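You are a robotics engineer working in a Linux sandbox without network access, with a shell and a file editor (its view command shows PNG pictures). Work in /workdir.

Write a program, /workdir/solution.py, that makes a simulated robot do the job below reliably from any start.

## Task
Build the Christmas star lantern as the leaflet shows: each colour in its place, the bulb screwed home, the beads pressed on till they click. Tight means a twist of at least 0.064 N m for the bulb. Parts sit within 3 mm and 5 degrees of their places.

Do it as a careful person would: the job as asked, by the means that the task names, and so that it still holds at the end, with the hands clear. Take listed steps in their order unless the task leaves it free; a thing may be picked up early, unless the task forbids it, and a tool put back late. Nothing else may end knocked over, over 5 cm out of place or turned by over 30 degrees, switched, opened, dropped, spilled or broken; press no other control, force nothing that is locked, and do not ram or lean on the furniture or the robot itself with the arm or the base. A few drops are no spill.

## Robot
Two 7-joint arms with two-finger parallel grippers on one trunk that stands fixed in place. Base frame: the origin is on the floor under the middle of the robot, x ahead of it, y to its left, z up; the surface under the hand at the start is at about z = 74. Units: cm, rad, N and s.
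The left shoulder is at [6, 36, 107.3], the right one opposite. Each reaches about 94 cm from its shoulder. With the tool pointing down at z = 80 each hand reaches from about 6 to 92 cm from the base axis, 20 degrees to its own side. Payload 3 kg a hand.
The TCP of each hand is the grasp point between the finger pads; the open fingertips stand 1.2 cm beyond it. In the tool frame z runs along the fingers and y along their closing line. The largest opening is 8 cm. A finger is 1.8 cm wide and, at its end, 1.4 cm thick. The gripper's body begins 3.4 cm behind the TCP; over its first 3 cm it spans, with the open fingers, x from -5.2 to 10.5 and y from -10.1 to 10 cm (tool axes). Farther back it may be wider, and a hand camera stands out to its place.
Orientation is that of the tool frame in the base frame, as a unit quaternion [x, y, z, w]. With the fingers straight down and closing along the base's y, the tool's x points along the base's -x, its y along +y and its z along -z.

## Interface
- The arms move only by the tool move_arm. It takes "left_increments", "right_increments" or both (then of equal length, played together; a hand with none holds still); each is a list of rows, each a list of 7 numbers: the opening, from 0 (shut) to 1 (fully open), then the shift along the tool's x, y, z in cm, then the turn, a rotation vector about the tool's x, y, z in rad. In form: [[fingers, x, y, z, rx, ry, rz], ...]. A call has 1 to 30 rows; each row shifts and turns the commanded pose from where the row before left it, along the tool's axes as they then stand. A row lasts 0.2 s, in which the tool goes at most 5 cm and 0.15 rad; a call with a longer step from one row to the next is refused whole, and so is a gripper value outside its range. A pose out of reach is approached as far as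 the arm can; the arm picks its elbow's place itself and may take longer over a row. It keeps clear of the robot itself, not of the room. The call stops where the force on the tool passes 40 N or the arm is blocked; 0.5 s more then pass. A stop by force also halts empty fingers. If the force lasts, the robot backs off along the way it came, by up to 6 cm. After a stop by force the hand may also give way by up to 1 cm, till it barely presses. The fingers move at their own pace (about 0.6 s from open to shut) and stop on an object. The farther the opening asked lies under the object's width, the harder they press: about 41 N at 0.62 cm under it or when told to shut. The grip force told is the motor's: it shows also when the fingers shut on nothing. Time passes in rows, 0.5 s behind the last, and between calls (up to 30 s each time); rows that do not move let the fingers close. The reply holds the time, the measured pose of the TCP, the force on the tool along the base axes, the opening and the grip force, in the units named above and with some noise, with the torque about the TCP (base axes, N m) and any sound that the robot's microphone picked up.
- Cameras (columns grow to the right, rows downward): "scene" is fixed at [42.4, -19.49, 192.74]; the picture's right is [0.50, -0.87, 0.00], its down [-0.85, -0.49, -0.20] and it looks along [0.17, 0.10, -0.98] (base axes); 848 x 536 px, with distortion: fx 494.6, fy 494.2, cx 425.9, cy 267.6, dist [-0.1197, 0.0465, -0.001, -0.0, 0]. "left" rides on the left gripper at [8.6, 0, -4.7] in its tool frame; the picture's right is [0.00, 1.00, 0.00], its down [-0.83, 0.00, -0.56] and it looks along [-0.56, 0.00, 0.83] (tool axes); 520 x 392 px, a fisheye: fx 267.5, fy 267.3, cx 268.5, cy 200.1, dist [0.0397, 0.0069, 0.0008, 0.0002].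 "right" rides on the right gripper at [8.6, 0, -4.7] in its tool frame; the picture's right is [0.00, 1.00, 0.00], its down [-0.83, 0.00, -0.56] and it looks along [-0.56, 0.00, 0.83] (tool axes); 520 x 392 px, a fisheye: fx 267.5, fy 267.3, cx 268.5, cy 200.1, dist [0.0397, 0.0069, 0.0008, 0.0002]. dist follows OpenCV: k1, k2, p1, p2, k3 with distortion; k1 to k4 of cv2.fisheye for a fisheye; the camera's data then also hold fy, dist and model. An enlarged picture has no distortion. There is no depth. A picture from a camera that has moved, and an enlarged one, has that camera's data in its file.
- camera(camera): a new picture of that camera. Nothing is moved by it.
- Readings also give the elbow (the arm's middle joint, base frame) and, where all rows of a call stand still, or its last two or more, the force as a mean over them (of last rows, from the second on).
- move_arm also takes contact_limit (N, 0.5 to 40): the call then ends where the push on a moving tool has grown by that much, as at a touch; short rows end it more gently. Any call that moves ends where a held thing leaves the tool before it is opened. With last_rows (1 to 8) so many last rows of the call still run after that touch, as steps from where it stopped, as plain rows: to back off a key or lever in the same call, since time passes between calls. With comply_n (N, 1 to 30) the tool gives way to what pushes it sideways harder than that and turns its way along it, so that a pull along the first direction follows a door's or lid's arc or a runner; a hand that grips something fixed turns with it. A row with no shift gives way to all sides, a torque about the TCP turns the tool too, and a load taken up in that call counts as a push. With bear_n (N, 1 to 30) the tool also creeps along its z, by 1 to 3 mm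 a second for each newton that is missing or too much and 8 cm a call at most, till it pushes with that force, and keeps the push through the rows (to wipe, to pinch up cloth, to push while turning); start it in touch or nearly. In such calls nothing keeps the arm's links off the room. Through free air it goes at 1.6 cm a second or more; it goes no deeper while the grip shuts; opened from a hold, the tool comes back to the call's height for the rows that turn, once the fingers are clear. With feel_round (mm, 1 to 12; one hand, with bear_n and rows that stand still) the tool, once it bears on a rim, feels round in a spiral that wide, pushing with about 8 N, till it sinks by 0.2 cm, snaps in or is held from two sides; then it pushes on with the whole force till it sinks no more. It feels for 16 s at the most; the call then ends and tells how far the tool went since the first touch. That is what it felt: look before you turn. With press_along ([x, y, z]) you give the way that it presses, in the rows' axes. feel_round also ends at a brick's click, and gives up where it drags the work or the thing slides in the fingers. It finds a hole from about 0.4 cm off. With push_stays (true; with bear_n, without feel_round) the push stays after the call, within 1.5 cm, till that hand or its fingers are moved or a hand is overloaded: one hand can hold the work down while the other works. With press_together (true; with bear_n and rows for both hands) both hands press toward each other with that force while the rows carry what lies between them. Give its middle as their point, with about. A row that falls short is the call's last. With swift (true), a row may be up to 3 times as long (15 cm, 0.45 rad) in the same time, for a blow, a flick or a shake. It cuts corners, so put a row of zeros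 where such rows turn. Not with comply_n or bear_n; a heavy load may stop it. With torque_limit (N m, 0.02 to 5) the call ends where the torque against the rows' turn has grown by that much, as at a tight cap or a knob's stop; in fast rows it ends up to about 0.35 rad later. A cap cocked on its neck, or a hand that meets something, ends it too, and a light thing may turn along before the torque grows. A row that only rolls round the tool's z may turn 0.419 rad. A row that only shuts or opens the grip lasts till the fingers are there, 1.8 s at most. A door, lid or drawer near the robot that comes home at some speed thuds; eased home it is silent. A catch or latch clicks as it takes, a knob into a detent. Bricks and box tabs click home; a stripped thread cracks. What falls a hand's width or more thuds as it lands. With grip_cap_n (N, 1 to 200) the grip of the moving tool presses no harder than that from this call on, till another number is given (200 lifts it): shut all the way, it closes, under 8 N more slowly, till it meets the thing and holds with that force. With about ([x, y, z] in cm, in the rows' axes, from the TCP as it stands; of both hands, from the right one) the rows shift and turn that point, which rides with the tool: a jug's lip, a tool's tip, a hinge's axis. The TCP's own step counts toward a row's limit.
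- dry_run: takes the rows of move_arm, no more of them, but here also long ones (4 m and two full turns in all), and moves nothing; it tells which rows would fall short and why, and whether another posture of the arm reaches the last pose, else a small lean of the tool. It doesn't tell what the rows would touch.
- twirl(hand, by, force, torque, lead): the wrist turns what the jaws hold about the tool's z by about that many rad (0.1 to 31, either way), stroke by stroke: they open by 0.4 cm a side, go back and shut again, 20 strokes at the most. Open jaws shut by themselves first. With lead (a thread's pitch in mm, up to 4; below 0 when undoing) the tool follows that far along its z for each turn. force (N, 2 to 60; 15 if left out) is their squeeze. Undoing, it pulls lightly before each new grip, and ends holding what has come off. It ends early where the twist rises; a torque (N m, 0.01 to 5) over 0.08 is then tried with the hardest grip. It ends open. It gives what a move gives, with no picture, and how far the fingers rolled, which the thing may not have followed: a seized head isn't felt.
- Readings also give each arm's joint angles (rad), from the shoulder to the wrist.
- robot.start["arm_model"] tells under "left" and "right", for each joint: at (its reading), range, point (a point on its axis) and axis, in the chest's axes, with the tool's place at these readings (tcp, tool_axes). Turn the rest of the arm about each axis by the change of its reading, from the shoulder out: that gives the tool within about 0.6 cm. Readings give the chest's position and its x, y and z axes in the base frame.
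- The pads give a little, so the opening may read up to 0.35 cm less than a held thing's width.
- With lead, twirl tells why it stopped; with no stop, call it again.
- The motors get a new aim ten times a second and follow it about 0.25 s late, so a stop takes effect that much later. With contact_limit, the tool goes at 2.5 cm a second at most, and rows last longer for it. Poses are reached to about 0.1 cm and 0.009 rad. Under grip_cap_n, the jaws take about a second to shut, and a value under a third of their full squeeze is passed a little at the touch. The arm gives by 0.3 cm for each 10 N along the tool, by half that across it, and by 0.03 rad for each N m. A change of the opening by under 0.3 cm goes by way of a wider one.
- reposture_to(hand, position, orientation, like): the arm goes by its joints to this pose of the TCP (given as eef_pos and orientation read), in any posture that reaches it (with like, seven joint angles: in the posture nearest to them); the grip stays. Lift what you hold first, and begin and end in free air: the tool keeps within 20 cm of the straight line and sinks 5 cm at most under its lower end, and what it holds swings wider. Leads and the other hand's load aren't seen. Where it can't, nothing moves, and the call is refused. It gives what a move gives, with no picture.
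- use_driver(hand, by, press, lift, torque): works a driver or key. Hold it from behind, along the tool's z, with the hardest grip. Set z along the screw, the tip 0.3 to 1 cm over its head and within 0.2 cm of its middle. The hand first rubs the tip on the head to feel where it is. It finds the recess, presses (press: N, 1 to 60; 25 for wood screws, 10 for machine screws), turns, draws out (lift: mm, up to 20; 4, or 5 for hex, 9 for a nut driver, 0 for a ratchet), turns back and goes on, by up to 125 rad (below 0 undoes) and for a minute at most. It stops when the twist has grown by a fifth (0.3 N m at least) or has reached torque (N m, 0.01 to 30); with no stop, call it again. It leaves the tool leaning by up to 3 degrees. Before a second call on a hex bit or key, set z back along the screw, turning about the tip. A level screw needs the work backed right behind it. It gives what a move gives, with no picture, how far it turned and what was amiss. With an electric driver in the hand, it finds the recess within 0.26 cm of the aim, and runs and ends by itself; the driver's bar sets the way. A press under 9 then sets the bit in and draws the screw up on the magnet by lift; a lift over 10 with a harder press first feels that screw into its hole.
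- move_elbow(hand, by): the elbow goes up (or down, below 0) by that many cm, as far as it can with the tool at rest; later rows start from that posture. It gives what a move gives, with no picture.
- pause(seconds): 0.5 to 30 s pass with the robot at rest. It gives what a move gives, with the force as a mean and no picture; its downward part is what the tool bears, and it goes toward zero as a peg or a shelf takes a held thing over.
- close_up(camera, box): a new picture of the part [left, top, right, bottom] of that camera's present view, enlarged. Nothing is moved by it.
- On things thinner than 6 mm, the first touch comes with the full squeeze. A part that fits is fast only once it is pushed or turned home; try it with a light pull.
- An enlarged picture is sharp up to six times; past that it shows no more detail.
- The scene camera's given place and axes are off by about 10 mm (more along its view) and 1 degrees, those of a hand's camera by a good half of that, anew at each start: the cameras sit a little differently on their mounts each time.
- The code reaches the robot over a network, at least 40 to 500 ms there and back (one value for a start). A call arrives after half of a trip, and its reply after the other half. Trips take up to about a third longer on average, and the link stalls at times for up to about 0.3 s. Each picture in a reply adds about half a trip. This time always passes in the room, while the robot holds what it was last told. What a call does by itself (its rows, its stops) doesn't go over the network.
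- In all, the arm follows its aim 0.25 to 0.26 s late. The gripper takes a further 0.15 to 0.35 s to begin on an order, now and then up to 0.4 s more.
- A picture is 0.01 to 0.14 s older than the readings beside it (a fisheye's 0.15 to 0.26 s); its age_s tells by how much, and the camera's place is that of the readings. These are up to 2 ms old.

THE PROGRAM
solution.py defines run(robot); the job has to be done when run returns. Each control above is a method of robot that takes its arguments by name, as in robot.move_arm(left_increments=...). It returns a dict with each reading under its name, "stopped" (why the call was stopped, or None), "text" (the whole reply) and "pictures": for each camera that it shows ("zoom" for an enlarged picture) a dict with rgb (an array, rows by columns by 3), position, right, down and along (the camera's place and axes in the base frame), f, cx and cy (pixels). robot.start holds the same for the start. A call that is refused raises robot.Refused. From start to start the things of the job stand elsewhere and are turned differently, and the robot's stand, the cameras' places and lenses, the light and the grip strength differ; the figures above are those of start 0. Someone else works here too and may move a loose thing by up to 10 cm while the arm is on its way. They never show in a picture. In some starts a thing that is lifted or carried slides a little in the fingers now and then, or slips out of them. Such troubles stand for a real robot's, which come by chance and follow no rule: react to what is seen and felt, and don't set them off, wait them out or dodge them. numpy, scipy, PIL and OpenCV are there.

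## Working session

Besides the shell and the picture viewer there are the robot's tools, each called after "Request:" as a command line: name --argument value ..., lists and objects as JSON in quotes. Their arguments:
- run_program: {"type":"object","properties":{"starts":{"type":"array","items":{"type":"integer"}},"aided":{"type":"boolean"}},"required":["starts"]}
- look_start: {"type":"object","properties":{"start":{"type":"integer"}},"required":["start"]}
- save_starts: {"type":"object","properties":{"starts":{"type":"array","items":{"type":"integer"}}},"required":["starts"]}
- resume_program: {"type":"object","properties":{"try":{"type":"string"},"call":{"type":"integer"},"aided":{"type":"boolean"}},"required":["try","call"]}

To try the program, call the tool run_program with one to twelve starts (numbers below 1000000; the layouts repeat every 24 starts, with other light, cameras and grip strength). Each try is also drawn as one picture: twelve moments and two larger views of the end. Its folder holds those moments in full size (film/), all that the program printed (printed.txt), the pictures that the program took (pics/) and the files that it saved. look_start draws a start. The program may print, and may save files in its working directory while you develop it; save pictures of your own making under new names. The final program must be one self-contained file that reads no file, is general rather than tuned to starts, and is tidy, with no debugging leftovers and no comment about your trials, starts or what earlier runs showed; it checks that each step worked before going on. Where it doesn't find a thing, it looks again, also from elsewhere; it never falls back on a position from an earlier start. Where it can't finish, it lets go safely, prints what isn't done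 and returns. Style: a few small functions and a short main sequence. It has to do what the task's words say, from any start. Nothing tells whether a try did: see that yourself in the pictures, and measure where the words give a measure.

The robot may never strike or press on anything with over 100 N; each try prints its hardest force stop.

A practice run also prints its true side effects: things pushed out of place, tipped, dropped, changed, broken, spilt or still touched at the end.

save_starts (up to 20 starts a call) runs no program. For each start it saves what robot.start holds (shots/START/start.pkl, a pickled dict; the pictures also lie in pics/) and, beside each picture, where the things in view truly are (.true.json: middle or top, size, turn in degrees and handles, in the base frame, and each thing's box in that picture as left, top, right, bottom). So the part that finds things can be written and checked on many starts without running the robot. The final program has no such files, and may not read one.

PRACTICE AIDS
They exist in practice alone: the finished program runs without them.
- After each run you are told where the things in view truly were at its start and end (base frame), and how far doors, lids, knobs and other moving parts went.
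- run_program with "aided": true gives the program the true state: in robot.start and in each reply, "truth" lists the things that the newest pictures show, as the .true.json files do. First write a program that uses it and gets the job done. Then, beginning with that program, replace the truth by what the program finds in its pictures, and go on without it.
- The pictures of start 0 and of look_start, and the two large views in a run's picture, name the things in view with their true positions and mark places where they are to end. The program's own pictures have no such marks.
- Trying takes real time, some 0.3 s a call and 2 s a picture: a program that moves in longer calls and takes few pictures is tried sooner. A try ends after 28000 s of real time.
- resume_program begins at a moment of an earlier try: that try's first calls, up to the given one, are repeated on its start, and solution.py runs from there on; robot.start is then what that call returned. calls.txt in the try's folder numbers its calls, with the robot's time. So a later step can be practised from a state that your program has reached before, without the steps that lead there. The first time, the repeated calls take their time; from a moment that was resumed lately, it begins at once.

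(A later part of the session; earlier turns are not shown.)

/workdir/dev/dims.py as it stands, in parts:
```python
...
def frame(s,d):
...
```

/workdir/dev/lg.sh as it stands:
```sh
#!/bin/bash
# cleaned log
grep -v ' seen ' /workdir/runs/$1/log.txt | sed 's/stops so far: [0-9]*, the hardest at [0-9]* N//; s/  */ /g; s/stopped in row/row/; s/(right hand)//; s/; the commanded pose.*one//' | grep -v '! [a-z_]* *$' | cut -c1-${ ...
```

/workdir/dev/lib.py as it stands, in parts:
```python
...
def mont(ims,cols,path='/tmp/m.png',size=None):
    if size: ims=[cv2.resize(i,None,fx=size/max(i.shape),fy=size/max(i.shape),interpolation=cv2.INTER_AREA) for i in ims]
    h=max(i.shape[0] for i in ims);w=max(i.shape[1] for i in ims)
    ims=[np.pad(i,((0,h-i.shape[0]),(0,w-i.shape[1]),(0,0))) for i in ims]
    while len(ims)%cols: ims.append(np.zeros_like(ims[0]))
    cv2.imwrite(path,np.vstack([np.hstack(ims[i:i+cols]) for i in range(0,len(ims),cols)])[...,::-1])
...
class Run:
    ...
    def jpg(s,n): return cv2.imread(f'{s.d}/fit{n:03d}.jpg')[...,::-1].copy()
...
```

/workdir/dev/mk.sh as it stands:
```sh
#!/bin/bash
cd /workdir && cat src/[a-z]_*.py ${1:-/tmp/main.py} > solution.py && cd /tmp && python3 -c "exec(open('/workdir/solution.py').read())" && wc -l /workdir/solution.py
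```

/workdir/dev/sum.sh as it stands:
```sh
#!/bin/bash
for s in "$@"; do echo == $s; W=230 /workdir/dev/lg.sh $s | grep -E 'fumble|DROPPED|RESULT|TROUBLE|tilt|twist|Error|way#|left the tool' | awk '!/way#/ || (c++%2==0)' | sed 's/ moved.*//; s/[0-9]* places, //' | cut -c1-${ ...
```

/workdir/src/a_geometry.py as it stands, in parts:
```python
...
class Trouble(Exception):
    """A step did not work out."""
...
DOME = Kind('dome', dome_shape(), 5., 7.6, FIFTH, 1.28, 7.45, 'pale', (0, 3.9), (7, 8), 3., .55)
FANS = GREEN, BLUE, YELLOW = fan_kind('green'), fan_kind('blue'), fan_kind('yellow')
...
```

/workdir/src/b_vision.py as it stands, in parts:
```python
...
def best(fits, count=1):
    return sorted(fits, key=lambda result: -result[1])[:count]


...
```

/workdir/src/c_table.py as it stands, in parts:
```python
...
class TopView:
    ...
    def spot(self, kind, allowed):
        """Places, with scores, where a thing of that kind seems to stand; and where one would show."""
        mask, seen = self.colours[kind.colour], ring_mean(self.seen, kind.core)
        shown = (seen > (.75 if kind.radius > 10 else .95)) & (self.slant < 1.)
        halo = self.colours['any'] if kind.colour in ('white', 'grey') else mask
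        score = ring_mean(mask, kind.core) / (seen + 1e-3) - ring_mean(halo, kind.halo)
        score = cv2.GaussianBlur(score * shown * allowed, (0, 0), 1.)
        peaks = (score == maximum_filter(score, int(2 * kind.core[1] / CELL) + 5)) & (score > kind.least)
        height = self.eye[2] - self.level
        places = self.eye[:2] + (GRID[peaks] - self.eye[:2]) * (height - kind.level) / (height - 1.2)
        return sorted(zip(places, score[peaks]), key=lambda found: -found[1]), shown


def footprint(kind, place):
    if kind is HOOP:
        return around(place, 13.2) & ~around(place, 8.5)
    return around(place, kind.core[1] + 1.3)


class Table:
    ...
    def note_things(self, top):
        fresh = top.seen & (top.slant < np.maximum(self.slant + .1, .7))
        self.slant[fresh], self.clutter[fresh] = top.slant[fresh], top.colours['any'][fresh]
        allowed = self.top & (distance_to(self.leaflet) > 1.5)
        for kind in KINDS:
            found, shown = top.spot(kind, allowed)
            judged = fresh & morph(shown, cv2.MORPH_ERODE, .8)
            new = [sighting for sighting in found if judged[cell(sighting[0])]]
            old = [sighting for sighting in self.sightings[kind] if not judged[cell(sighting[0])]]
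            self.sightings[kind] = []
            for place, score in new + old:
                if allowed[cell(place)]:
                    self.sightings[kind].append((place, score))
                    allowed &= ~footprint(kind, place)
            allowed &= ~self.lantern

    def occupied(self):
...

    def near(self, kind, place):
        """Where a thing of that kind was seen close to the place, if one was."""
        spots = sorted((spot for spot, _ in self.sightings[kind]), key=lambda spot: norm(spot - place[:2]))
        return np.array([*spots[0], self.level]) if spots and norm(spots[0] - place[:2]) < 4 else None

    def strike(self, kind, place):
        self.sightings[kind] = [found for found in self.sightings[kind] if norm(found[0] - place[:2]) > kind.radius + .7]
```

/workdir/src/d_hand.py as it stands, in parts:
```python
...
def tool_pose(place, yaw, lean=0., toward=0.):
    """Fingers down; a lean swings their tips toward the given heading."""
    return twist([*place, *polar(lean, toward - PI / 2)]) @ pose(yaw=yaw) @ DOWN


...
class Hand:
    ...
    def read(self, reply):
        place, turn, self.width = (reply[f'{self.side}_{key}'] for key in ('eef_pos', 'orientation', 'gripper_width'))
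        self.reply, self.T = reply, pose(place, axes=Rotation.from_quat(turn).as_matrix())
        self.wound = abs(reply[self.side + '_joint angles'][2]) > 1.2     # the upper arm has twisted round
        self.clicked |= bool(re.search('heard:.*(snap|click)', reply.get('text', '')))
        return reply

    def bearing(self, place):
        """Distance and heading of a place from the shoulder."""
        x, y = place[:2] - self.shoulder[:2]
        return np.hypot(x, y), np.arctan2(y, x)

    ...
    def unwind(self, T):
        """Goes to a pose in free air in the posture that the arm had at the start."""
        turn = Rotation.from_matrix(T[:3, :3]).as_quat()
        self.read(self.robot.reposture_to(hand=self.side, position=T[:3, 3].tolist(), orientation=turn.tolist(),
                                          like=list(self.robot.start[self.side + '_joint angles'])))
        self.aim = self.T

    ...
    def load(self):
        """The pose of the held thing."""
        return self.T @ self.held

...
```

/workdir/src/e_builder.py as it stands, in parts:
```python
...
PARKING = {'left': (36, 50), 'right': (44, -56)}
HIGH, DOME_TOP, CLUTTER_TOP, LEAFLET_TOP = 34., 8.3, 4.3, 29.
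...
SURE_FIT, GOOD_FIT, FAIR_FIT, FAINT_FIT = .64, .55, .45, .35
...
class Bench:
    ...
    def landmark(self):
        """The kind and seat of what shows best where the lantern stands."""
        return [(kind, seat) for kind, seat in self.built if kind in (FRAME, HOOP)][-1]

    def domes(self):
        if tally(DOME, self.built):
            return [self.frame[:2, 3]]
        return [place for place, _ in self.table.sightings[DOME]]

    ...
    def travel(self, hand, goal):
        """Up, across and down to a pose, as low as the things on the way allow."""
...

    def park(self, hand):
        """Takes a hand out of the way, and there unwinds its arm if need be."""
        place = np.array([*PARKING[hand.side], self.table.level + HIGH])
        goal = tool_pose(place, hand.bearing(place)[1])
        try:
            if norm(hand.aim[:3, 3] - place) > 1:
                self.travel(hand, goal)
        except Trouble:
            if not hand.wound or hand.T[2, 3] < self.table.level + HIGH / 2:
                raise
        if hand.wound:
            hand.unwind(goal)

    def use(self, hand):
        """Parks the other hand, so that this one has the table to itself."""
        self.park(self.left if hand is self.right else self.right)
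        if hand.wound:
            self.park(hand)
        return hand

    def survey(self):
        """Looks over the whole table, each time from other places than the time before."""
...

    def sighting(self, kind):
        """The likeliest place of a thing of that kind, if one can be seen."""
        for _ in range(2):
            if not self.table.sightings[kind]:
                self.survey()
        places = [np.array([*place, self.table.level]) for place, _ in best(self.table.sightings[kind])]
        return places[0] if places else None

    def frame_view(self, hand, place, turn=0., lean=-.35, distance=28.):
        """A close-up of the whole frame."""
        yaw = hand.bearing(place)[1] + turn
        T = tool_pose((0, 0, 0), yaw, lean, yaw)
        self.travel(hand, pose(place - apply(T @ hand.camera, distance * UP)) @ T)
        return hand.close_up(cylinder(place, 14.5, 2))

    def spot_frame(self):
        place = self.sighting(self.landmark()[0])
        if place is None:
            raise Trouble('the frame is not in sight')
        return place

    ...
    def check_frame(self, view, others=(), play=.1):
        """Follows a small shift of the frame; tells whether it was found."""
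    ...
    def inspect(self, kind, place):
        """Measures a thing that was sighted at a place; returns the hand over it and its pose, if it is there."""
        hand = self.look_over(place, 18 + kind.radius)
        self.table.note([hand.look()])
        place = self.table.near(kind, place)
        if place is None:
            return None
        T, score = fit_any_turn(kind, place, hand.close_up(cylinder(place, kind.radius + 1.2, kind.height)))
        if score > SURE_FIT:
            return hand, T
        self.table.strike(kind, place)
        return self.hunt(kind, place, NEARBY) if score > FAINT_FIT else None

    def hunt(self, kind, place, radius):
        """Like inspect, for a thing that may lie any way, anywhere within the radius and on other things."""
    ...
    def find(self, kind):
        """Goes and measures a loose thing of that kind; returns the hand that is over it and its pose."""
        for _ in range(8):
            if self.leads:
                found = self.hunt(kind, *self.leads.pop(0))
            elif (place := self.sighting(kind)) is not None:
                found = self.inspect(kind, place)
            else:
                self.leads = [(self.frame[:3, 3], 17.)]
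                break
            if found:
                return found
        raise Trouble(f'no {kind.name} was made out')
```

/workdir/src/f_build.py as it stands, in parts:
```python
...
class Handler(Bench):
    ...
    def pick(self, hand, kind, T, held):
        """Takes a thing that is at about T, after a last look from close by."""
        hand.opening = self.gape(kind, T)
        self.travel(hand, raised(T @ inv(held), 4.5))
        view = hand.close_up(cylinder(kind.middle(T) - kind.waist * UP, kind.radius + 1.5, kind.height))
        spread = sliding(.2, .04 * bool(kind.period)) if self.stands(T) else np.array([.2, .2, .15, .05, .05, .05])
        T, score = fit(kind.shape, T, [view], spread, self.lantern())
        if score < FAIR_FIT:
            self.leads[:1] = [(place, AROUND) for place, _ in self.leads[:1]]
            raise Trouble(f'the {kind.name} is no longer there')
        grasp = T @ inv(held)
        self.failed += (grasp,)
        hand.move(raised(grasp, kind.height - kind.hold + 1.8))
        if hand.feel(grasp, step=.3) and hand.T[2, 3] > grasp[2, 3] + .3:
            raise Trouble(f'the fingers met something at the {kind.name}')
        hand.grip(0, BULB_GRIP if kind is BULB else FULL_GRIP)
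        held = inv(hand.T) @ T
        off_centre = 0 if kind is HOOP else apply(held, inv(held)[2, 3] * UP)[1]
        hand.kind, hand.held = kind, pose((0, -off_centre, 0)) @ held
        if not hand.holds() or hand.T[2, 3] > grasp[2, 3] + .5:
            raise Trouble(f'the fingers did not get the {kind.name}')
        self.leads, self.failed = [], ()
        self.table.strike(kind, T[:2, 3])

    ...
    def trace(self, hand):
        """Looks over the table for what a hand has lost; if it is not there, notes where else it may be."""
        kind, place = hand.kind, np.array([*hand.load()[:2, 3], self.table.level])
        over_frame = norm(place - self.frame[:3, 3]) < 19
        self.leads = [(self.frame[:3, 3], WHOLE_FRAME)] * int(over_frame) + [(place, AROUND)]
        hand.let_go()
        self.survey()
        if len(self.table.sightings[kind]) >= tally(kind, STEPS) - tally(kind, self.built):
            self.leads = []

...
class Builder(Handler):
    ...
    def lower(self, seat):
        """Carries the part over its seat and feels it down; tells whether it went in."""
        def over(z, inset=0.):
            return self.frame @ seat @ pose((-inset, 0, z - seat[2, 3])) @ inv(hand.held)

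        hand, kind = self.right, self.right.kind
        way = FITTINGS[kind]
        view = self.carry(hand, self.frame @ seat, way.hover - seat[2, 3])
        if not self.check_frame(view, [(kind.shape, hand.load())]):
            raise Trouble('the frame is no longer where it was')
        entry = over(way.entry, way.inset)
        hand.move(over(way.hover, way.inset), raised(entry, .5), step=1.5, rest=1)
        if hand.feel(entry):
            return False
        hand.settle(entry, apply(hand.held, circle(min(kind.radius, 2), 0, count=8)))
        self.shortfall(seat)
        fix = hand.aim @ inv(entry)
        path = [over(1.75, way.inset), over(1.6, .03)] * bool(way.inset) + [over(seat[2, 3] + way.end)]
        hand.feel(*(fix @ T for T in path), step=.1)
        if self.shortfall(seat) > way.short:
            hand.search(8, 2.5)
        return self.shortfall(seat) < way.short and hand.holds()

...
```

View /tmp/m.png

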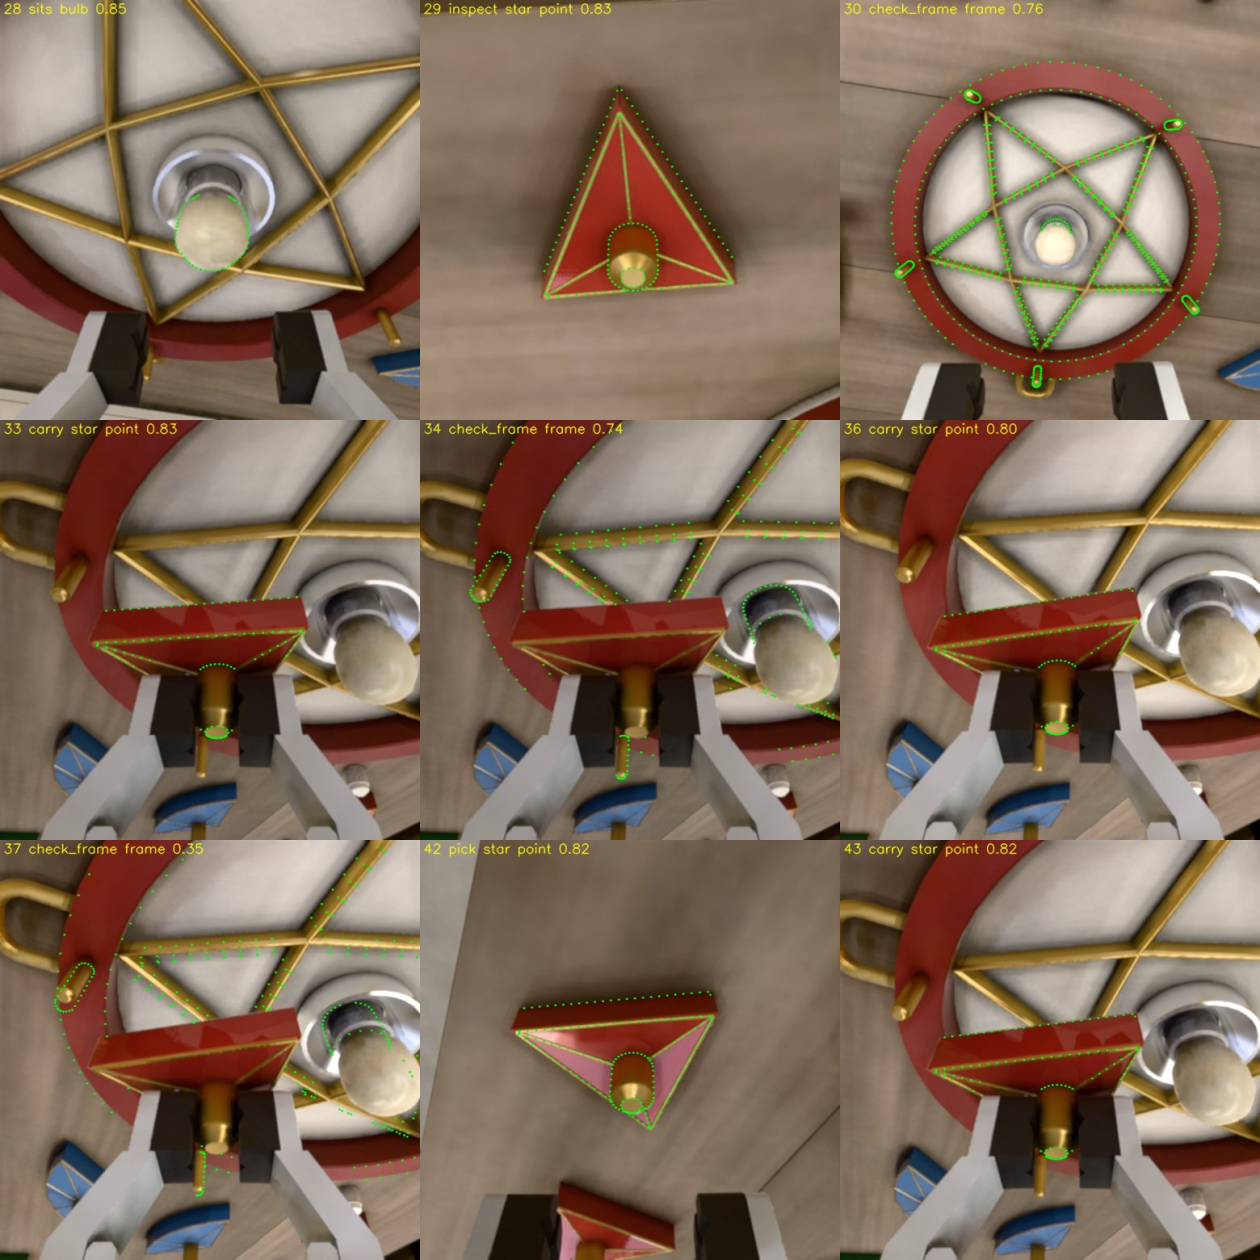

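```bash
cd /workdir; W=200 dev/lg.sh 019_start113 | sed -n '/^\[12[0-9] /p' | cut -c1-150; for r in runs/019_start11[023] runs/012_start10*; do echo $r $(grep -c "went since" $r/log.txt) $(grep -c "=====" $r/log.txt); done
```

```text
[120 367s] move r [ 70.3 -26.97 81.14 0. 0. 1.93] err [-0.077 0.044 -0.038 0.003 0.001 0.002] w 1.16 J [-0.115, 0.686, 0.272]
[121 367s] fit#43 carry star point 0.82 at [ 70.25 -26.75 78.3 ] moved [-0.012 0.039 0.03 0.015 0. 0.063]
[121 367s] fit#44 carry star point 0.82 at [ 70.25 -26.76 78.3 ] moved [-0.012 0.033 0.035 0.018 -0.002 0.065]
[121 367s] fit#45 check_frame frame 0.74 at [ 64.17 -27. 74.07] moved [0.001 0.015 0.007 0. 0. 0.001]
[122 369s] move r [ 70.31 -26.94 79.82 -0.01 0. 1.87] err [-0.047 0.003 -0.041 0.002 -0.001 -0.003] w 1.16 J [-0.089, 0.712, 0.246]
[123 371s] feel r {} False err [-0.117 -0.008 -0.062 0.002 -0.001 -0.003] F [-1.1, 1.6, -0.5] w 1.16
[124 372s] move r [ 70.32 -27.03 79.28 -0.01 0. 1.87] err [-0.107 0.021 -0.083 0.002 -0.001 -0.003] w 1.16 J [-0.089, 0.723, 0.243]
[124 372s] off [-0.031 0.019 1.82 0.001 -0.002 0.003]
[125 376s] feel r {'step': 0.1} False err [-0.059 0.036 -0.163 0.003 -0.003 -0.003] F [0.1, -0.5, 2.7] w 1.16
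[125 376s] off [-0.033 -0.023 0.02 0.004 -0.002 0.003]
[125 376s] off [-0.033 -0.023 0.02 0.004 -0.002 0.003]
[126 378s] grip r (2.16,) w 2.21 0.1 F [-0.1, -0.1, -0.2]
[127 379s] move r [ 70.32 -27.03 81.9 -0.01 0. 1.87] err [-0.144 0.104 0.007 -0. 0.006 -0.003] w 2.21 J [-0.096, 0.668, 0.255]
[128 379s] fit#46 check_frame frame 0.69 at [ 64.17 -27. 74.08] moved [ 0.004 -0.001 0.008 0. 0. 0.002]
[128 379s] fit#47 sits star point 0.80 at [ 70.32 -26.91 74.66] moved [ 0.028 -0.002 -0.041 -0.004 -0.014 0.001]
[128 379s] fit#48 sits star point 0.80 at [ 70.33 -26.92 74.66] moved [ 0.034 -0.008 -0.042 -0.006 -0.017 0.002]
[128 379s] sits star point 0.80 [ 0.028 -0.002 -0.041 -0.004 -0.014 0.001]
[128 379s] ===== star point
[129 385s] move r [ 46.72 -65.11 95.94 0. 0. -0.62] err [ 0.022 0.084 -0.133 -0.001 -0.004 -0.009] w 2.21 J [-0.4, 0.014, -0.22]
runs/019_start110 0 19
runs/019_start112 6 19
runs/019_start113 3 19
runs/012_start100 0 19
runs/012_start101 2 19
runs/012_start102 1 14
runs/012_start103 2 19
runs/012_start104 4 19
runs/012_start105 1 19
```

```bash
cd /workdir; for r in 019_start112 019_start113 012_start101 012_start102 012_start103 012_start104 012_start105 017_start109 016_start106 016_start107; do W=200 dev/lg.sh $r | awk -v r=$r '/=====/{k=$4" "$5} /went since/{s=$0; sub(/.*touch: /,"",s); getline n; sub(/.*off/,"",n); p2=p; sub(/.*off/,"",p2); print r, k, "|", p2, "|", s, "|", n} {p=$0}' | cut -c1-190; done
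```

```text
019_start112 star point |  [ 0.078 0.026 0.609 0.001 -0.003 0.002] | [-0.05, 0.08, -0.57] row 2 : it sank and bears again, or is held from two sides  |  [ 0.153 0.106 -0.011 -0. -0.001 -0.00
019_start112 yellow fan |  [-0.064 -0.059 0.588 0.004 0.003 0.006] | [-0.06, 0.31, -0.08]  |  [-0.053 -0.372 -0.092 -0.002 0.001 -0.017]
019_start112 bead  |  [-0.044 0.081 0.715 0.001 -0.005 -0.001] | [0.04, 0.01, -0.08] heard: snap row 2 : it sank and bears again, or is held from two sides  |  [ 0.015 0.084 -0.037 -0. 0.009
019_start112 bead  |  [-0.086 -0.139 0.922 0.002 0.002 0.003] | [0.25, 0.08, -0.93] heard: snap row 2 : it sank and bears again, or is held from two sides  |  [ 0.022 0.111 -0.038 0.005 0. 0
019_start112 bead  |  [ 0.048 0.011 0.773 -0.004 0.003 0.003] | [0.03, 0.01, -0.07] heard: snap row 2 : it sank and bears again, or is held from two sides  |  [ 0.087 0.071 -0.037 0.006 -0.0
019_start112 bead  |  [-0.016 0.067 0.882 -0.004 0.001 0.002] | [0.07, 0.12, -0.88] heard: snap row 2 : it sank and bears again, or is held from two sides  |  [ 0.095 0.08 -0.038 0. 0.008 -0
019_start113 star point |  [-0.013 0.036 0.806 0.004 0.002 0.001] | [0.04, -0.21, -0.02]  |  [ 0.061 -0.168 0.746 0.006 -0.005 -0.01 ]
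019_start113 hoop  |  [0.076 0.039 1.992 0.001 0.003 0.001] | [-0.39, 0.03, -1.91] row 2 : it sank and bears again, or is held from two sides  |  [-0.256 0.066 0.057 0.001 -0.031 0.003]
019_start113 bead  |  [0. 0.072 0.749 0. 0.004 0.001] | [-0.01, -0.03, -0.07] heard: snap row 2 : it sank and bears again, or is held from two sides  |  [ 0.053 0.041 0.029 0.001 -0. 0.001]
012_start101 star point |  [-0.003 0.032 0.6 -0. 0.001 -0.003] | [-0.08, 0.35, -0.17]  |  [-0.309 0.107 -0.15 0.006 -0. -0.003]
012_start101 dome  |  [-0.005 -0.04 0.64 0.001 0. -0.003] | [-0.08, 0.1, -0.03]  |  [ 0.061 0.037 -0.04 -0.006 -0.002 0.006]
012_start102 hoop  |  [-0.045 -0.016 1.875 0. -0.003 -0.001] | [0.15, 0.13, -0.17]  |  [ 0.457 -0.108 -0.087 -0.001 -0.002 0.022]
012_start103 star point |  [-0.012 -0.02 0.557 0.001 -0.003 0.008] | [0.09, -0.19, -0.03]  |  [-0.15 -0.203 -0.043 -0.001 -0.004 0.02 ]
012_start103 bead  |  [ 0.111 0.026 0.929 -0.003 0.005 0.003] | [-0.05, 0.07, -0.78] heard: snap row 2 : it sank and bears again, or is held from two sides  |  [ 0.053 0.127 0.119 -0.003 0.0
012_start104 star point |  [ 0.055 0.053 0.706 -0.001 0.001 0.004] | [0.13, -0.23, -0.12]  |  [-0.125 -0.203 -0.084 -0.001 -0.005 -0.014]
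012_start104 dome  |  [ 0.078 -0.028 0.64 -0. -0.002 0.002] | [0.14, -0.07, -0.07]  |  [ 0.023 -0.195 -0.049 -0.004 -0.004 -0.01 ]
012_start104 hoop  |  [ 0.078 -0.02 2.004 0.001 0.001 0.004] | [-0.28, 0.15, -1.93] row 2 : it sank and bears again, or is held from two sides  |  [-0.318 0.122 0.108 0.005 0.008 0.016]
012_start104 bead  |  [ 0.066 0.044 0.927 0.004 -0.004 0.005] | [-0.04, 0.04, -0.76] heard: snap row 2 : it sank and bears again, or is held from two sides  |  [0.027 0.044 0.157 0.005 0.002
012_start105 dome  |  [-0.001 0.017 0.656 0.003 -0.002 -0.006] | [0.27, -0.15, 0.01]  |  [-0.074 -0.323 -0.003 0.001 -0.006 -0.003]
017_start109 star point |  [-0.028 -0.045 0.773 -0.005 -0.006 -0.003] | [0.04, 0.21, -0.76] row 2 : it sank and bears again, or is held from two sides  |  [ 0.189 0.008 -0.027 -0.002 -0.01 -
```

```bash
cd /workdir; cat > dev/ed.py <<'E'
def sub(path, old, new):
    path = '/workdir/src/' + path
    s = open(path).read()
    assert s.count(old) == 1, (path, old, s.count(old))
    open(path, 'w').write(s.replace(old, new))
def between(path, a, b, new):
    path = '/workdir/src/' + path
    s = open(path).read()
    assert s.count(a) == 1, (path, a, s.count(a))
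    i = s.index(a); j = s.index(b, i + 1) if b else len(s)
    open(path, 'w').write(s[:i] + new + s[j:])
E
python3 - <<'E'
exec(open('/workdir/dev/ed.py').read())
sub('d_hand.py', "self.wound = abs(reply[self.side + '_joint angles'][2]) > 1.2     # the upper arm has twisted round",
    "self.wound = np.abs(reply[self.side + '_joint angles'][:3:2]).max() > 1.3     # the shoulder has twisted round")
between('e_builder.py', "    def park(self, hand):", "    def use(self, hand):", '''    def park(self, hand):
        """Takes a hand out of the way, and there unwinds its arm if need be."""
        place, wound = np.array([*PARKING[hand.side], self.table.level + HIGH]), hand.wound
        goal = tool_pose(place, hand.bearing(place)[1])
        try:
            if norm(hand.aim[:3, 3] - place) > 1:
                self.travel(hand, goal)
        except Trouble:
            if not hand.wound or hand.T[2, 3] < self.table.level + HIGH / 2:
                raise
        if wound or hand.wound:
            hand.unwind(goal)

''')
sub('c_table.py', "& (score > kind.least)", "& (score > kind.least / 2)")
sub('c_table.py', """                    self.sightings[kind].append((place, score))
                    allowed &= ~footprint(kind, place)
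""", """                    self.sightings[kind].append((place, score))
                    if score > kind.least:
                        allowed &= ~footprint(kind, place)
""")
between('c_table.py', "    def near(self, kind, place):", "    def strike(", '''    def places(self, kind, doubtful=False):
        """Where things of that kind were seen, the likeliest first."""
        return [np.array([*place, self.level]) for place, score in best(self.sightings[kind], None)
                if doubtful or score > kind.least]

''')
sub('e_builder.py', "return [place for place, _ in self.table.sightings[DOME]]", "return [place[:2] for place in self.table.places(DOME)]")
between('e_builder.py', "    def sighting(self, kind):", "    def frame_view(", '''    def candidates(self, kind):
        """Yields likely places of a thing of that kind, and looks over the table anew when they run out."""
        for surveyed in (False, True, True):
            if surveyed:
                self.survey()
            tried = []
            for _ in range(5):
                left = [place for place in self.table.places(kind, surveyed) if all(norm(place - old) > 1.5 for old in tried)]
                tried += left[:1]
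                yield from left[:1]

''')
sub('e_builder.py', "place = self.sighting(self.landmark()[0])", "place = next(self.candidates(self.landmark()[0]), None)")
sub('e_builder.py', """        place = self.table.near(kind, place)
        if place is None:
            return None
""", """        place = next((seen for seen in self.table.places(kind, True) if norm(seen - place) < 3.5), place)
""")
between('e_builder.py', "        for _ in range(8):\n            if self.leads:", "        raise Trouble(f'no {kind.name}", '''        while self.leads:
            if found := self.hunt(kind, *self.leads.pop(0)):
                return found
        for place in self.candidates(kind):
            if found := self.inspect(kind, place):
                return found
        self.leads = [(self.frame[:3, 3], 17.)]
''')
sub('f_build.py', "if len(self.table.sightings[kind]) >=", "if len(self.table.places(kind)) >=")
sub('f_build.py', "for place, _ in self.leads[:1]]", "for place, _ in self.leads[:1] if score > FAINT_FIT]")
sub('f_build.py', "if not self.check_frame(view, [(kind.shape, hand.load())]):", "if not any(self.check_frame(view, [(kind.shape, hand.load())], play) for play in (.1, .4)):")
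E
grep -n "def inspect" -A14 src/e_builder.py
```

```text
232:    def inspect(self, kind, place):
233-        """Measures a thing that was sighted at a place; returns the hand over it and its pose, if it is there."""
234-        hand = self.look_over(place, 18 + kind.radius)
235-        self.table.note([hand.look()])
236-        place = next((seen for seen in self.table.places(kind, True) if norm(seen - place) < 3.5), place)
237-        T, score = fit_any_turn(kind, place, hand.close_up(cylinder(place, kind.radius + 1.2, kind.height)))
238-        if score > SURE_FIT:
239-            return hand, T
240-        self.table.strike(kind, place)
241-        return self.hunt(kind, place, NEARBY) if score > FAINT_FIT else None
242-
243-    def hunt(self, kind, place, radius):
244-        """Like inspect, for a thing that may lie any way, anywhere within the radius and on other things."""
245-        views, region = [], around(place, radius)
246-        self.hunts += 1
```

```bash
cd /workdir; python3 - <<'E'
exec(open('/workdir/dev/ed.py').read())
sub('e_builder.py', """< 3.5), place)
""", """< 4), None)
        if place is None:
            return None
""")
sub('c_table.py', "if doubtful or score > kind.least]", "if score > kind.least or doubtful and kind not in FANS]")
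E
sed -i '$d' dev/main_fumble.py; echo "SEED, CHANCE = 2, dict(bulb=0., reflector=0., dome=.7, hoop=.7, bead=.5)" >> dev/main_fumble.py; dev/mk.sh dev/main_fumble.py
```

```text
1605 /workdir/solution.py
```

Request:
run_program --starts '[111,114,115,116]' --aided true

```text
start 111: the program ran to its end; ended at 745 s after 293 calls; force stops 0; side effects: none; picture: runs/020_start111/film.png
truly, at the start (base frame, cm): lantern frame middle [64.0, -15.0, 76.1], turned -90.0 degrees; star point middle [45.1, -32.9, 75.4], turned 16.0 degrees; fan pane middle [74.2, 22.0, 75.4], turned -93.0 degrees; star point middle [48.7, -40.7, 75.4], turned -93.0 degrees; fan pane middle [55.7, 4.9, 75.4], turned -83.0 degrees; star point middle [48.7, -49.3, 75.4], turned -91.0 degrees; fan pane middle [63.9, 10.2, 75.4], turned -85.0 degrees; star point middle [47.3, -57.7, 75.4], turned -140.0 degrees; fan pane middle [76.8, 7.5, 75.4], turned -129.0 degrees; star point middle [46.1, 16.4, 75.4], turned -61.0 degrees; fan pane middle [60.7, 25.8, 75.4], turned -178.0 degrees; shell dome middle [66.2, -50.3, 77.7], turned -48.0 degrees; reflector middle [90.1, 15.8, 74.7], turned 92.0 degrees; hoop middle [67.6, -48.6, 74.4], turned -85.0 degrees; bulb middle [64.2, 36.1, 76.0], turned 35.0 degrees; bead middle [80.8, 20.5, 74.8], turned 101.0 degrees
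truly, at the end (base frame, cm): lantern frame middle [64.0, -15.0, 76.1], turned -90.0 degrees; star point middle [45.1, -32.9, 75.4], turned 16.0 degrees; fan pane middle [74.2, 22.0, 75.4], turned -93.0 degrees; star point middle [48.7, -40.7, 75.4], turned -93.0 degrees; fan pane middle [55.7, 4.9, 75.4], turned -83.0 degrees; star point middle [48.7, -49.3, 75.4], turned -91.0 degrees; fan pane middle [63.9, 10.2, 75.4], turned -85.0 degrees; star point middle [47.3, -57.7, 75.4], turned -140.0 degrees; fan pane middle [76.8, 7.5, 75.4], turned -129.0 degrees; star point middle [46.1, 16.4, 75.4], turned -61.0 degrees; fan pane middle [60.7, 25.8, 75.4], turned -178.0 degrees; shell dome middle [66.2, -50.3, 77.7], turned -48.0 degrees; reflector middle [90.1, 15.8, 74.7], turned 92.0 degrees; hoop middle [67.6, -48.6, 74.4], turned -85.0 degrees; bulb middle [64.2, 36.1, 76.0], turned 35.0 degrees; bead middle [80.8, 20.5, 74.8], turned 101.0 degrees
Mishap: no reflector was made out.
Mishap: the reflector is no longer there.
Mishap: no reflector was made out.
Mishap: no reflector was made out.
Mishap: the reflector is no longer there.
BUILT 0 of 19 739.0

start 114: the program ran to its end; ended at 2370 s after 915 calls; force stops 0; side effects: none; picture: runs/020_start114/film.png
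truly, at the start (base frame, cm): lantern frame middle [68.4, -19.7, 76.1], turned -93.0 degrees; star point middle [49.3, -38.6, 75.4], turned -101.0 degrees; fan pane middle [76.1, 19.1, 75.4], turned -166.0 degrees; star point middle [49.7, -46.2, 75.4], turned -95.0 degrees; fan pane middle [54.8, 2.0, 75.4], turned -93.0 degrees; star point middle [46.5, -57.3, 75.4], turned -93.0 degrees; fan pane middle [65.6, 6.1, 75.4], turned -79.0 degrees; star point middle [47.4, -69.2, 75.4], turned -105.0 degrees; fan pane middle [77.7, 3.5, 75.4], turned -85.0 degrees; star point middle [46.5, -4.0, 75.4], turned 174.0 degrees; fan pane middle [61.2, 23.4, 75.4], turned -122.0 degrees; shell dome middle [68.9, -50.6, 77.7], turned -56.0 degrees; reflector middle [50.7, 28.2, 74.7], turned 159.0 degrees; hoop middle [69.2, -54.4, 74.4], turned -77.0 degrees; bulb middle [45.9, 5.8, 76.0], turned 152.0 degrees; bead middle [52.2, 12.3, 74.8], turned 75.0 degrees
truly, at the end (base frame, cm): lantern frame middle [68.5, -20.7, 76.1], turned -99.0 degrees; star point middle [61.9, -15.3, 76.0], turned 45.0 degrees; fan pane middle [72.6, -26.0, 76.0], turned -135.0 degrees; star point middle [70.3, -14.0, 76.0], turned -27.0 degrees; fan pane middle [65.8, -12.6, 76.0], turned 9.0 degrees; star point middle [60.6, -23.7, 76.0], turned 117.0 degrees; fan pane middle [59.1, -19.2, 76.0], turned 81.0 degrees; star point middle [68.1, -27.6, 76.0], turned -172.0 degrees; fan pane middle [63.4, -27.5, 76.0], turned 153.0 degrees; star point middle [74.2, -21.6, 76.0], turned -99.0 degrees; fan pane middle [74.1, -16.8, 76.0], turned -63.0 degrees; shell dome middle [66.9, -20.0, 78.3], turned -171.0 degrees; hoop middle [67.0, -20.4, 76.7], turned -99.0 degrees; bead middle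 [78.2, -22.2, 78.0], turned 2.0 degrees; bead middle [47.1, 3.4, 74.7], turned 16.0 degrees; bead middle [72.1, -10.4, 78.0], turned -75.0 degrees
Mishap: no dome was made out.
Mishap: no hoop was made out.
Mishap: no bead was made out.
Mishap: no bead was made out.
Mishap: no bead was made out.
Mishap: the bead is no longer there.
Mishap: no bead was made out.
BUILT 18 of 19 2366.6

start 115: the program ran to its end; ended at 1848 s after 725 calls; force stops 1, the hardest at 44 N; side effects: none; picture: runs/020_start115/film.png
truly, at the start (base frame, cm): lantern frame middle [67.9, -25.6, 76.1], turned -96.0 degrees; star point middle [47.9, -41.9, 75.4], turned -104.0 degrees; fan pane middle [73.8, 20.5, 75.4], turned 1.0 degrees; star point middle [48.0, -51.5, 75.4], turned -101.0 degrees; fan pane middle [57.1, -3.8, 75.4], turned -87.0 degrees; star point middle [48.4, -59.5, 75.4], turned -76.0 degrees; fan pane middle [64.9, -3.9, 75.4], turned -88.0 degrees; star point middle [55.6, -73.9, 75.4], turned 121.0 degrees; fan pane middle [75.9, -3.5, 75.4], turned -104.0 degrees; star point middle [47.4, -10.0, 75.4], turned -88.0 degrees; fan pane middle [70.9, 7.4, 75.4], turned -7.0 degrees; shell dome middle [71.0, -57.9, 77.7], turned -68.0 degrees; reflector middle [58.0, 14.0, 74.7], turned 89.0 degrees; hoop middle [69.6, -54.3, 74.4], turned -84.0 degrees; bulb middle [50.6, -0.1, 76.0], turned 83.0 degrees; bead middle [67.2, 15.0, 74.8], turned -157.0 degrees
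truly, at the end (base frame, cm): lantern frame middle [67.8, -25.6, 76.1], turned -97.0 degrees; star point middle [61.1, -20.5, 76.0], turned 47.0 degrees; fan pane middle [72.1, -30.8, 76.0], turned -133.0 degrees; star point middle [69.3, -18.9, 76.0], turned -25.0 degrees; fan pane middle [64.8, -17.7, 76.0], turned 11.0 degrees; star point middle [60.0, -29.0, 76.0], turned 119.0 degrees; fan pane middle [58.4, -24.3, 76.0], turned 83.0 degrees; star point middle [73.4, -26.4, 76.0], turned -97.0 degrees; fan pane middle [62.9, -32.6, 76.0], turned 155.0 degrees; star point middle [67.6, -32.6, 76.0], turned -169.0 degrees; fan pane middle [73.3, -21.6, 76.0], turned -61.0 degrees; shell dome middle [66.0, -25.9, 78.3], turned -24.0 degrees; hoop middle [66.4, -25.4, 76.7], turned -97.0 degrees; bead middle [77.5, -26.8, 78.0], turned 146.0 degrees; bead middle [58.0, -17.7, 78.0], turned -108.0 degrees; bead middle [68.9, -12.5, 74.8], turned 24.0 degrees
Mishap: the star point is no longer there.
Mishap: the fingers met something at the blue fan pane.
Mishap: the right arm did not get there: stopped in row 10 (right hand): the held thing left the tool; the commanded pose is now the measured one.
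Mishap: the bead is no longer there.
Mishap: the right arm did not get there: stopped in row 2 (right hand): the force on the tool passed its limit at 44 N (the readings are from after the stop); the commanded pose is now the measured one.
Mishap: the bead is no longer there.
Mishap: the bead is no longer there.
Mishap: no bead was made out.
Mishap: no bead was made out.
Mishap: the bead is no longer there.
Mishap: no bead was made out.
BUILT 17 of 19 1844.5

start 116: the program ran to its end; ended at 2022 s after 799 calls; force stops 0; side effects: none; picture: runs/020_start116/film.png
truly, at the start (base frame, cm): lantern frame middle [71.1, -24.3, 76.1], turned -90.0 degrees; star point middle [54.6, -43.6, 75.4], turned -96.0 degrees; fan pane middle [83.8, 15.1, 75.4], turned 156.0 degrees; star point middle [53.0, -51.9, 75.4], turned -91.0 degrees; fan pane middle [63.5, -2.8, 75.4], turned -91.0 degrees; star point middle [52.4, -59.3, 75.4], turned -84.0 degrees; fan pane middle [70.6, -2.7, 75.4], turned -95.0 degrees; star point middle [50.8, -77.2, 75.4], turned -10.0 degrees; fan pane middle [83.0, -5.1, 75.4], turned 166.0 degrees; star point middle [54.6, -5.7, 75.4], turned -93.0 degrees; fan pane middle [70.3, 20.3, 75.4], turned 73.0 degrees; shell dome middle [75.3, -52.9, 77.7], turned -63.0 degrees; reflector middle [52.6, 1.9, 74.7], turned 71.0 degrees; hoop middle [73.2, -56.0, 74.4], turned -76.0 degrees; bulb middle [47.9, -8.4, 76.0], turned -49.0 degrees; bead middle [59.7, 6.7, 74.8], turned 40.0 degrees
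truly, at the end (base frame, cm): lantern frame middle [70.8, -24.6, 76.1], turned -90.0 degrees; star point middle [71.4, -17.8, 76.0], turned -17.0 degrees; fan pane middle [75.6, -29.4, 76.0], turned -125.0 degrees; star point middle [71.5, -31.5, 76.0], turned -162.0 degrees; fan pane middle [66.9, -32.2, 76.0], turned 162.0 degrees; star point middle [63.5, -28.9, 76.0], turned 126.0 degrees; fan pane middle [61.4, -24.7, 76.0], turned 91.0 degrees; star point middle [76.4, -24.7, 76.0], turned -90.0 degrees; fan pane middle [66.8, -17.2, 76.0], turned 18.0 degrees; star point middle [63.3, -20.4, 76.0], turned 54.0 degrees; fan pane middle [75.6, -19.9, 76.0], turned -54.0 degrees; shell dome middle [68.7, -24.6, 78.3], turned -90.0 degrees; hoop middle [69.2, -24.7, 76.7], turned -90.0 degrees; bead middle [60.0, 1.0, 74.7], turned 42.0 degrees; bead middle [72.7, -13.9, 78.0], turned -27.0 degrees; bead middle [80.5, -24.6, 78.0], turned 153.0 degrees
Mishap: the right arm did not get there: stopped in row 7 (right hand): the held thing left the tool; the commanded pose is now the measured one.
Mishap: the right arm did not get there: stopped in row 8 (right hand): the held thing left the tool; the commanded pose is now the measured one.
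Mishap: no hoop was made out.
Mishap: the bead is no longer there.
Mishap: the bead is no longer there.
Mishap: the bead is no longer there.
Mishap: the bead is no longer there.
Mishap: the bead is no longer there.
BUILT 17 of 19 2018.0
```

```bash
cd /workdir; W=150 dev/lg.sh 020_start111 | grep -E "any#|TROUBLE|way#" | awk '!/way#/ || (c++%2==0)' | head -24; grep " seen " runs/020_start111/log.txt | sed 's/\(\[[0-9]* [0-9]*s\]\).*\(ref:[^a-z]*\).*/\1 \2/' | cut -c1-130 | head -8; python3 - <<'E'
exec(open('/workdir/dev/lib.py').read())
r=Run('020_start111')
ns=[f['n'] for f in r.fits if f.get('name')=='reflector']
mont([r.jpg(n) for n in ns[:8]],4,size=350)
E
```

```text
[24 48s] any#1 sight_frame frame 0.50 at [ 61.07 -15.49 73.97] moved [-0.254 0.565 -0.028 0. 0. -0.009]
[27 59s] any#3 sight_frame frame 0.75 at [ 62.57 -15.27 73.99] moved [ 1.239 0.785 -0.007 0. 0. 1.251]
[29 66s] any#5 sight_frame frame 0.75 at [ 62.69 -14.71 74.01] moved [ 1.363 1.346 0.011 -0. 0. -0.004]
[31 72s] any#7 sight_frame frame 0.76 at [ 62.83 -15.05 74. ] moved [ 1.501 0.999 -0.004 -0. 0. -0.003]
[94 212s] TROUBLE no reflector was made out
[105 230s] way#10 hunt reflector 0.43 at [54.2 0.53 76.63] moved [-8.405 15.532 2.761 0.161 0.877 1.016]
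[109 265s] way#12 hunt reflector 0.46 at [54.14 1.62 76.04] moved [-0.062 1.024 2.165 -1.193 -0.028 -2.474]
[111 286s] TROUBLE the reflector is no longer there
[177 442s] TROUBLE no reflector was made out
[186 457s] way#16 hunt reflector 0.45 at [54.33 0.88 76.08] moved [-8.265 15.884 2.209 0.288 0.874 1.353]
[192 494s] way#18 hunt reflector 0.43 at [54.32 1.32 75.9 ] moved [-0.08 0.52 2.032 -1.193 0.002 -2.411]
[269 657s] TROUBLE no reflector was made out
[280 674s] way#21 hunt reflector 0.43 at [54.06 0.45 76.98] moved [-8.338 15.446 3.105 1.002 0.614 2.57 ]
[284 709s] way#23 hunt reflector 0.61 at [54.39 1.68 74.28] moved [ 0.389 1.277 0.403 -0.23 0.924 0.685]
[286 727s] TROUBLE the reflector is no longer there
[22 32s] ref:(89 14 0.4) 
[48 103s] ref:(90 16 0.4),(51 -46 0.5) 
[53 126s] ref:(90 16 0.4) 
[58 136s]   seen fra:(62 -15 1.0) hoo:(68 -49 1.0) dom:(66 -50 0.9) gre:(74 22 1.0),(60 26 1.0) blu:(77 8 1.0),(55 6 1.0) yel:(48 
[80 172s] ref:(66 35 0.3),(90 16 0.5),(41 -71 0.3),(56 -35 0.4),(58 -31 0.4) 
[84 190s] ref:(66 35 0.3),(41 -71 0.3),(56 -35 0.4),(58 -31 0.4) 
[89 200s] ref:(66 35 0.3),(41 -71 0.3) 
[91 205s] ref:(66 35 0.3) 
```

```bash
cd /workdir; C=125 dev/sum.sh 020_start114 020_start115 020_start116 | sed 's/\(tilt [0-9.]*\),.*/\1/' | awk '/way#/{sub(/\[[0-9]* [0-9]*s\] /,""); w=$0; next} /tilt/{print w, $3, $4; next} {print}' | grep -v "fumble\|twist\|twirl"
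```

```text
== 020_start114
[115 333s] DROPPED star point [ 51.8 -55.5 74. ]
[152 416s] RESULT star point True
[179 475s] DROPPED star point [ 76.6 -13.7 74.1]
[217 564s] RESULT star point True
way#69 hunt star point 0.56 at [ 76.5 -13.65 76.33] tilt 0.01
[390 958s] DROPPED dome [ 76.5 -23. 74.1]
[451 1105s] TROUBLE no dome was made out
way#137 hunt dome 0.73 at [ 78.37 -23.6 76.39] tilt 0.59
way#139 hunt dome 0.64 at [ 78.24 -23.67 76.5 ] tilt 0.58
[494 1240s] RESULT dome True
[504 1262s] DROPPED hoop [ 68.7 -35.6 74. ]
[573 1432s] TROUBLE no hoop was made out
way#160 hunt hoop 0.76 at [ 69.15 -36.05 76.09] tilt 0.17
way#162 hunt hoop 0.68 at [ 68.97 -36.1 76.1 ] tilt 0.17
[613 1568s] RESULT hoop True
[702 1729s] DROPPED bead [55.7 -4.4 74.1]
[758 1869s] TROUBLE no bead was made out
way#215 hunt bead 0.43 at [53.93 -9.62 75.78] tilt 1.45
way#217 hunt bead 0.39 at [54.16 -8.95 73.9 ] tilt 1.12
[810 2035s] TROUBLE no bead was made out
way#222 hunt bead 0.48 at [ 54.1 -25.63 75.89] tilt 1.44
way#224 hunt bead 0.40 at [ 53.88 -25.23 74.45] tilt 1.07
[858 2184s] TROUBLE no bead was made out
way#229 hunt bead 0.51 at [ 83.33 -22.77 76.78] tilt 0.80
way#231 hunt bead 0.51 at [ 84.4 -24.21 76.21] tilt 0.90
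[868 2252s] TROUBLE the bead is no longer there
[912 2361s] TROUBLE no bead was made out
[912 2361s] RESULT bead False
== 020_start115
[75 255s] TROUBLE the star point is no longer there
[242 604s] DROPPED blue fan pane [ 57.1 -31.9 74.1]
way#100 hunt blue fan pane 0.59 at [ 57.78 -32.15 77.03] tilt 0.47
way#102 hunt blue fan pane 0.68 at [ 57.83 -32.1 77.49] tilt 0.47
[275 706s] TROUBLE the fingers met something at the blue fan pane
way#105 hunt blue fan pane 0.66 at [ 57.77 -32.08 77.61] tilt 0.47
[311 789s] RESULT blue fan pane True
[371 908s] ! move_arm heard: thud row 10 : the held thing left the tool 
[371 908s] TROUBLE the right arm did not get there: row 10 : the held thing left the tool
[472 1103s] DROPPED bead [ 68.9 -12.4 74.1]
way#174 hunt bead 0.48 at [ 68.33 -13.33 75.55] tilt 1.92
way#176 hunt bead 0.59 at [ 68.86 -12.58 74.16] tilt 0.02
[503 1212s] TROUBLE the bead is no longer there
way#180 hunt bead 0.47 at [ 68.87 -12.63 74.17] tilt 0.08
way#182 hunt bead 0.51 at [ 68.26 -13.06 75.58] tilt 2.11
[516 1268s] TROUBLE the right arm did not get there: row 2 : the force on the tool passed its limit at 44 N (the readings are
way#185 hunt bead 0.54 at [ 68.84 -12.6 74.2 ] tilt 0.01
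[524 1296s] TROUBLE the bead is no longer there
[544 1332s] RESULT bead True
[555 1352s] DROPPED bead [ 58.7 -48.9 74.1]
way#200 hunt bead 0.75 at [ 64.15 -47.62 75.14] tilt 1.85
way#202 hunt bead 0.58 at [ 64.17 -47.56 75.15] tilt 1.93
[584 1447s] TROUBLE the bead is no longer there
[625 1541s] TROUBLE no bead was made out
way#209 hunt bead 0.49 at [ 68.22 -13.23 75.43] tilt 1.89
way#211 hunt bead 0.41 at [ 68.88 -12.6 74.16] tilt 0.08
[671 1686s] TROUBLE no bead was made out
way#216 hunt bead 0.47 at [ 68.26 -13.38 75.57] tilt 1.86
way#218 hunt bead 0.54 at [ 68.87 -12.56 74.19] tilt 0.02
[683 1752s] TROUBLE the bead is no longer there
[722 1840s] TROUBLE no bead was made out
[722 1840s] RESULT bead False
== 020_start116
[206 542s] DROPPED blue fan pane [ 65.3 -10.2 74. ]
[264 676s] RESULT blue fan pane True
[349 858s] ! move_arm row 7 : the held thing left the tool 
[349 858s] TROUBLE the right arm did not get there: row 7 : the held thing left the tool
[403 961s] ! move_arm row 8 : the held thing left the tool 
[403 961s] TROUBLE the right arm did not get there: row 8 : the held thing left the tool
[441 1039s] DROPPED hoop [ 70.8 -39.3 74. ]
[521 1213s] TROUBLE no hoop was made out
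way#140 hunt hoop 0.84 at [ 71.43 -41.51 75.9 ] tilt 0.16
way#142 hunt hoop 0.85 at [ 71.38 -41.46 75.98] tilt 0.16
[560 1349s] RESULT hoop True
[610 1443s] DROPPED bead [62.4 -2.1 74. ]
[656 1536s] RESULT bead True
[667 1555s] DROPPED bead [ 56. -22.2 74. ]
way#189 hunt bead 0.71 at [ 54.2 -19.39 74.82] tilt 1.60
way#194 hunt bead 0.62 at [ 60.61 -64.91 75.04] tilt 1.92
[715 1694s] TROUBLE the bead is no longer there
way#198 hunt bead 0.61 at [ 60.62 -64.91 75.07] tilt 1.94
[749 1785s] TROUBLE the bead is no longer there
way#201 hunt bead 0.67 at [ 60.61 -64.94 75.1 ] tilt 2.00
way#203 hunt bead 0.59 at [ 60.62 -64.91 75.04] tilt 1.95
[759 1839s] TROUBLE the bead is no longer there
way#206 hunt bead 0.66 at [ 60.67 -64.91 75.01] tilt 2.00
way#208 hunt bead 0.59 at [ 60.61 -64.91 75.03] tilt 1.94
[769 1897s] TROUBLE the bead is no longer there
way#211 hunt bead 0.67 at [ 60.71 -64.93 74.93] tilt 1.99
way#213 hunt bead 0.58 at [ 60.64 -64.9 75.02] tilt 1.90
way#218 hunt bead 0.67 at [ 56.27 -76.23 75.13] tilt 2.00
[794 2008s] TROUBLE the bead is no longer there
[794 2008s] RESULT bead False
```

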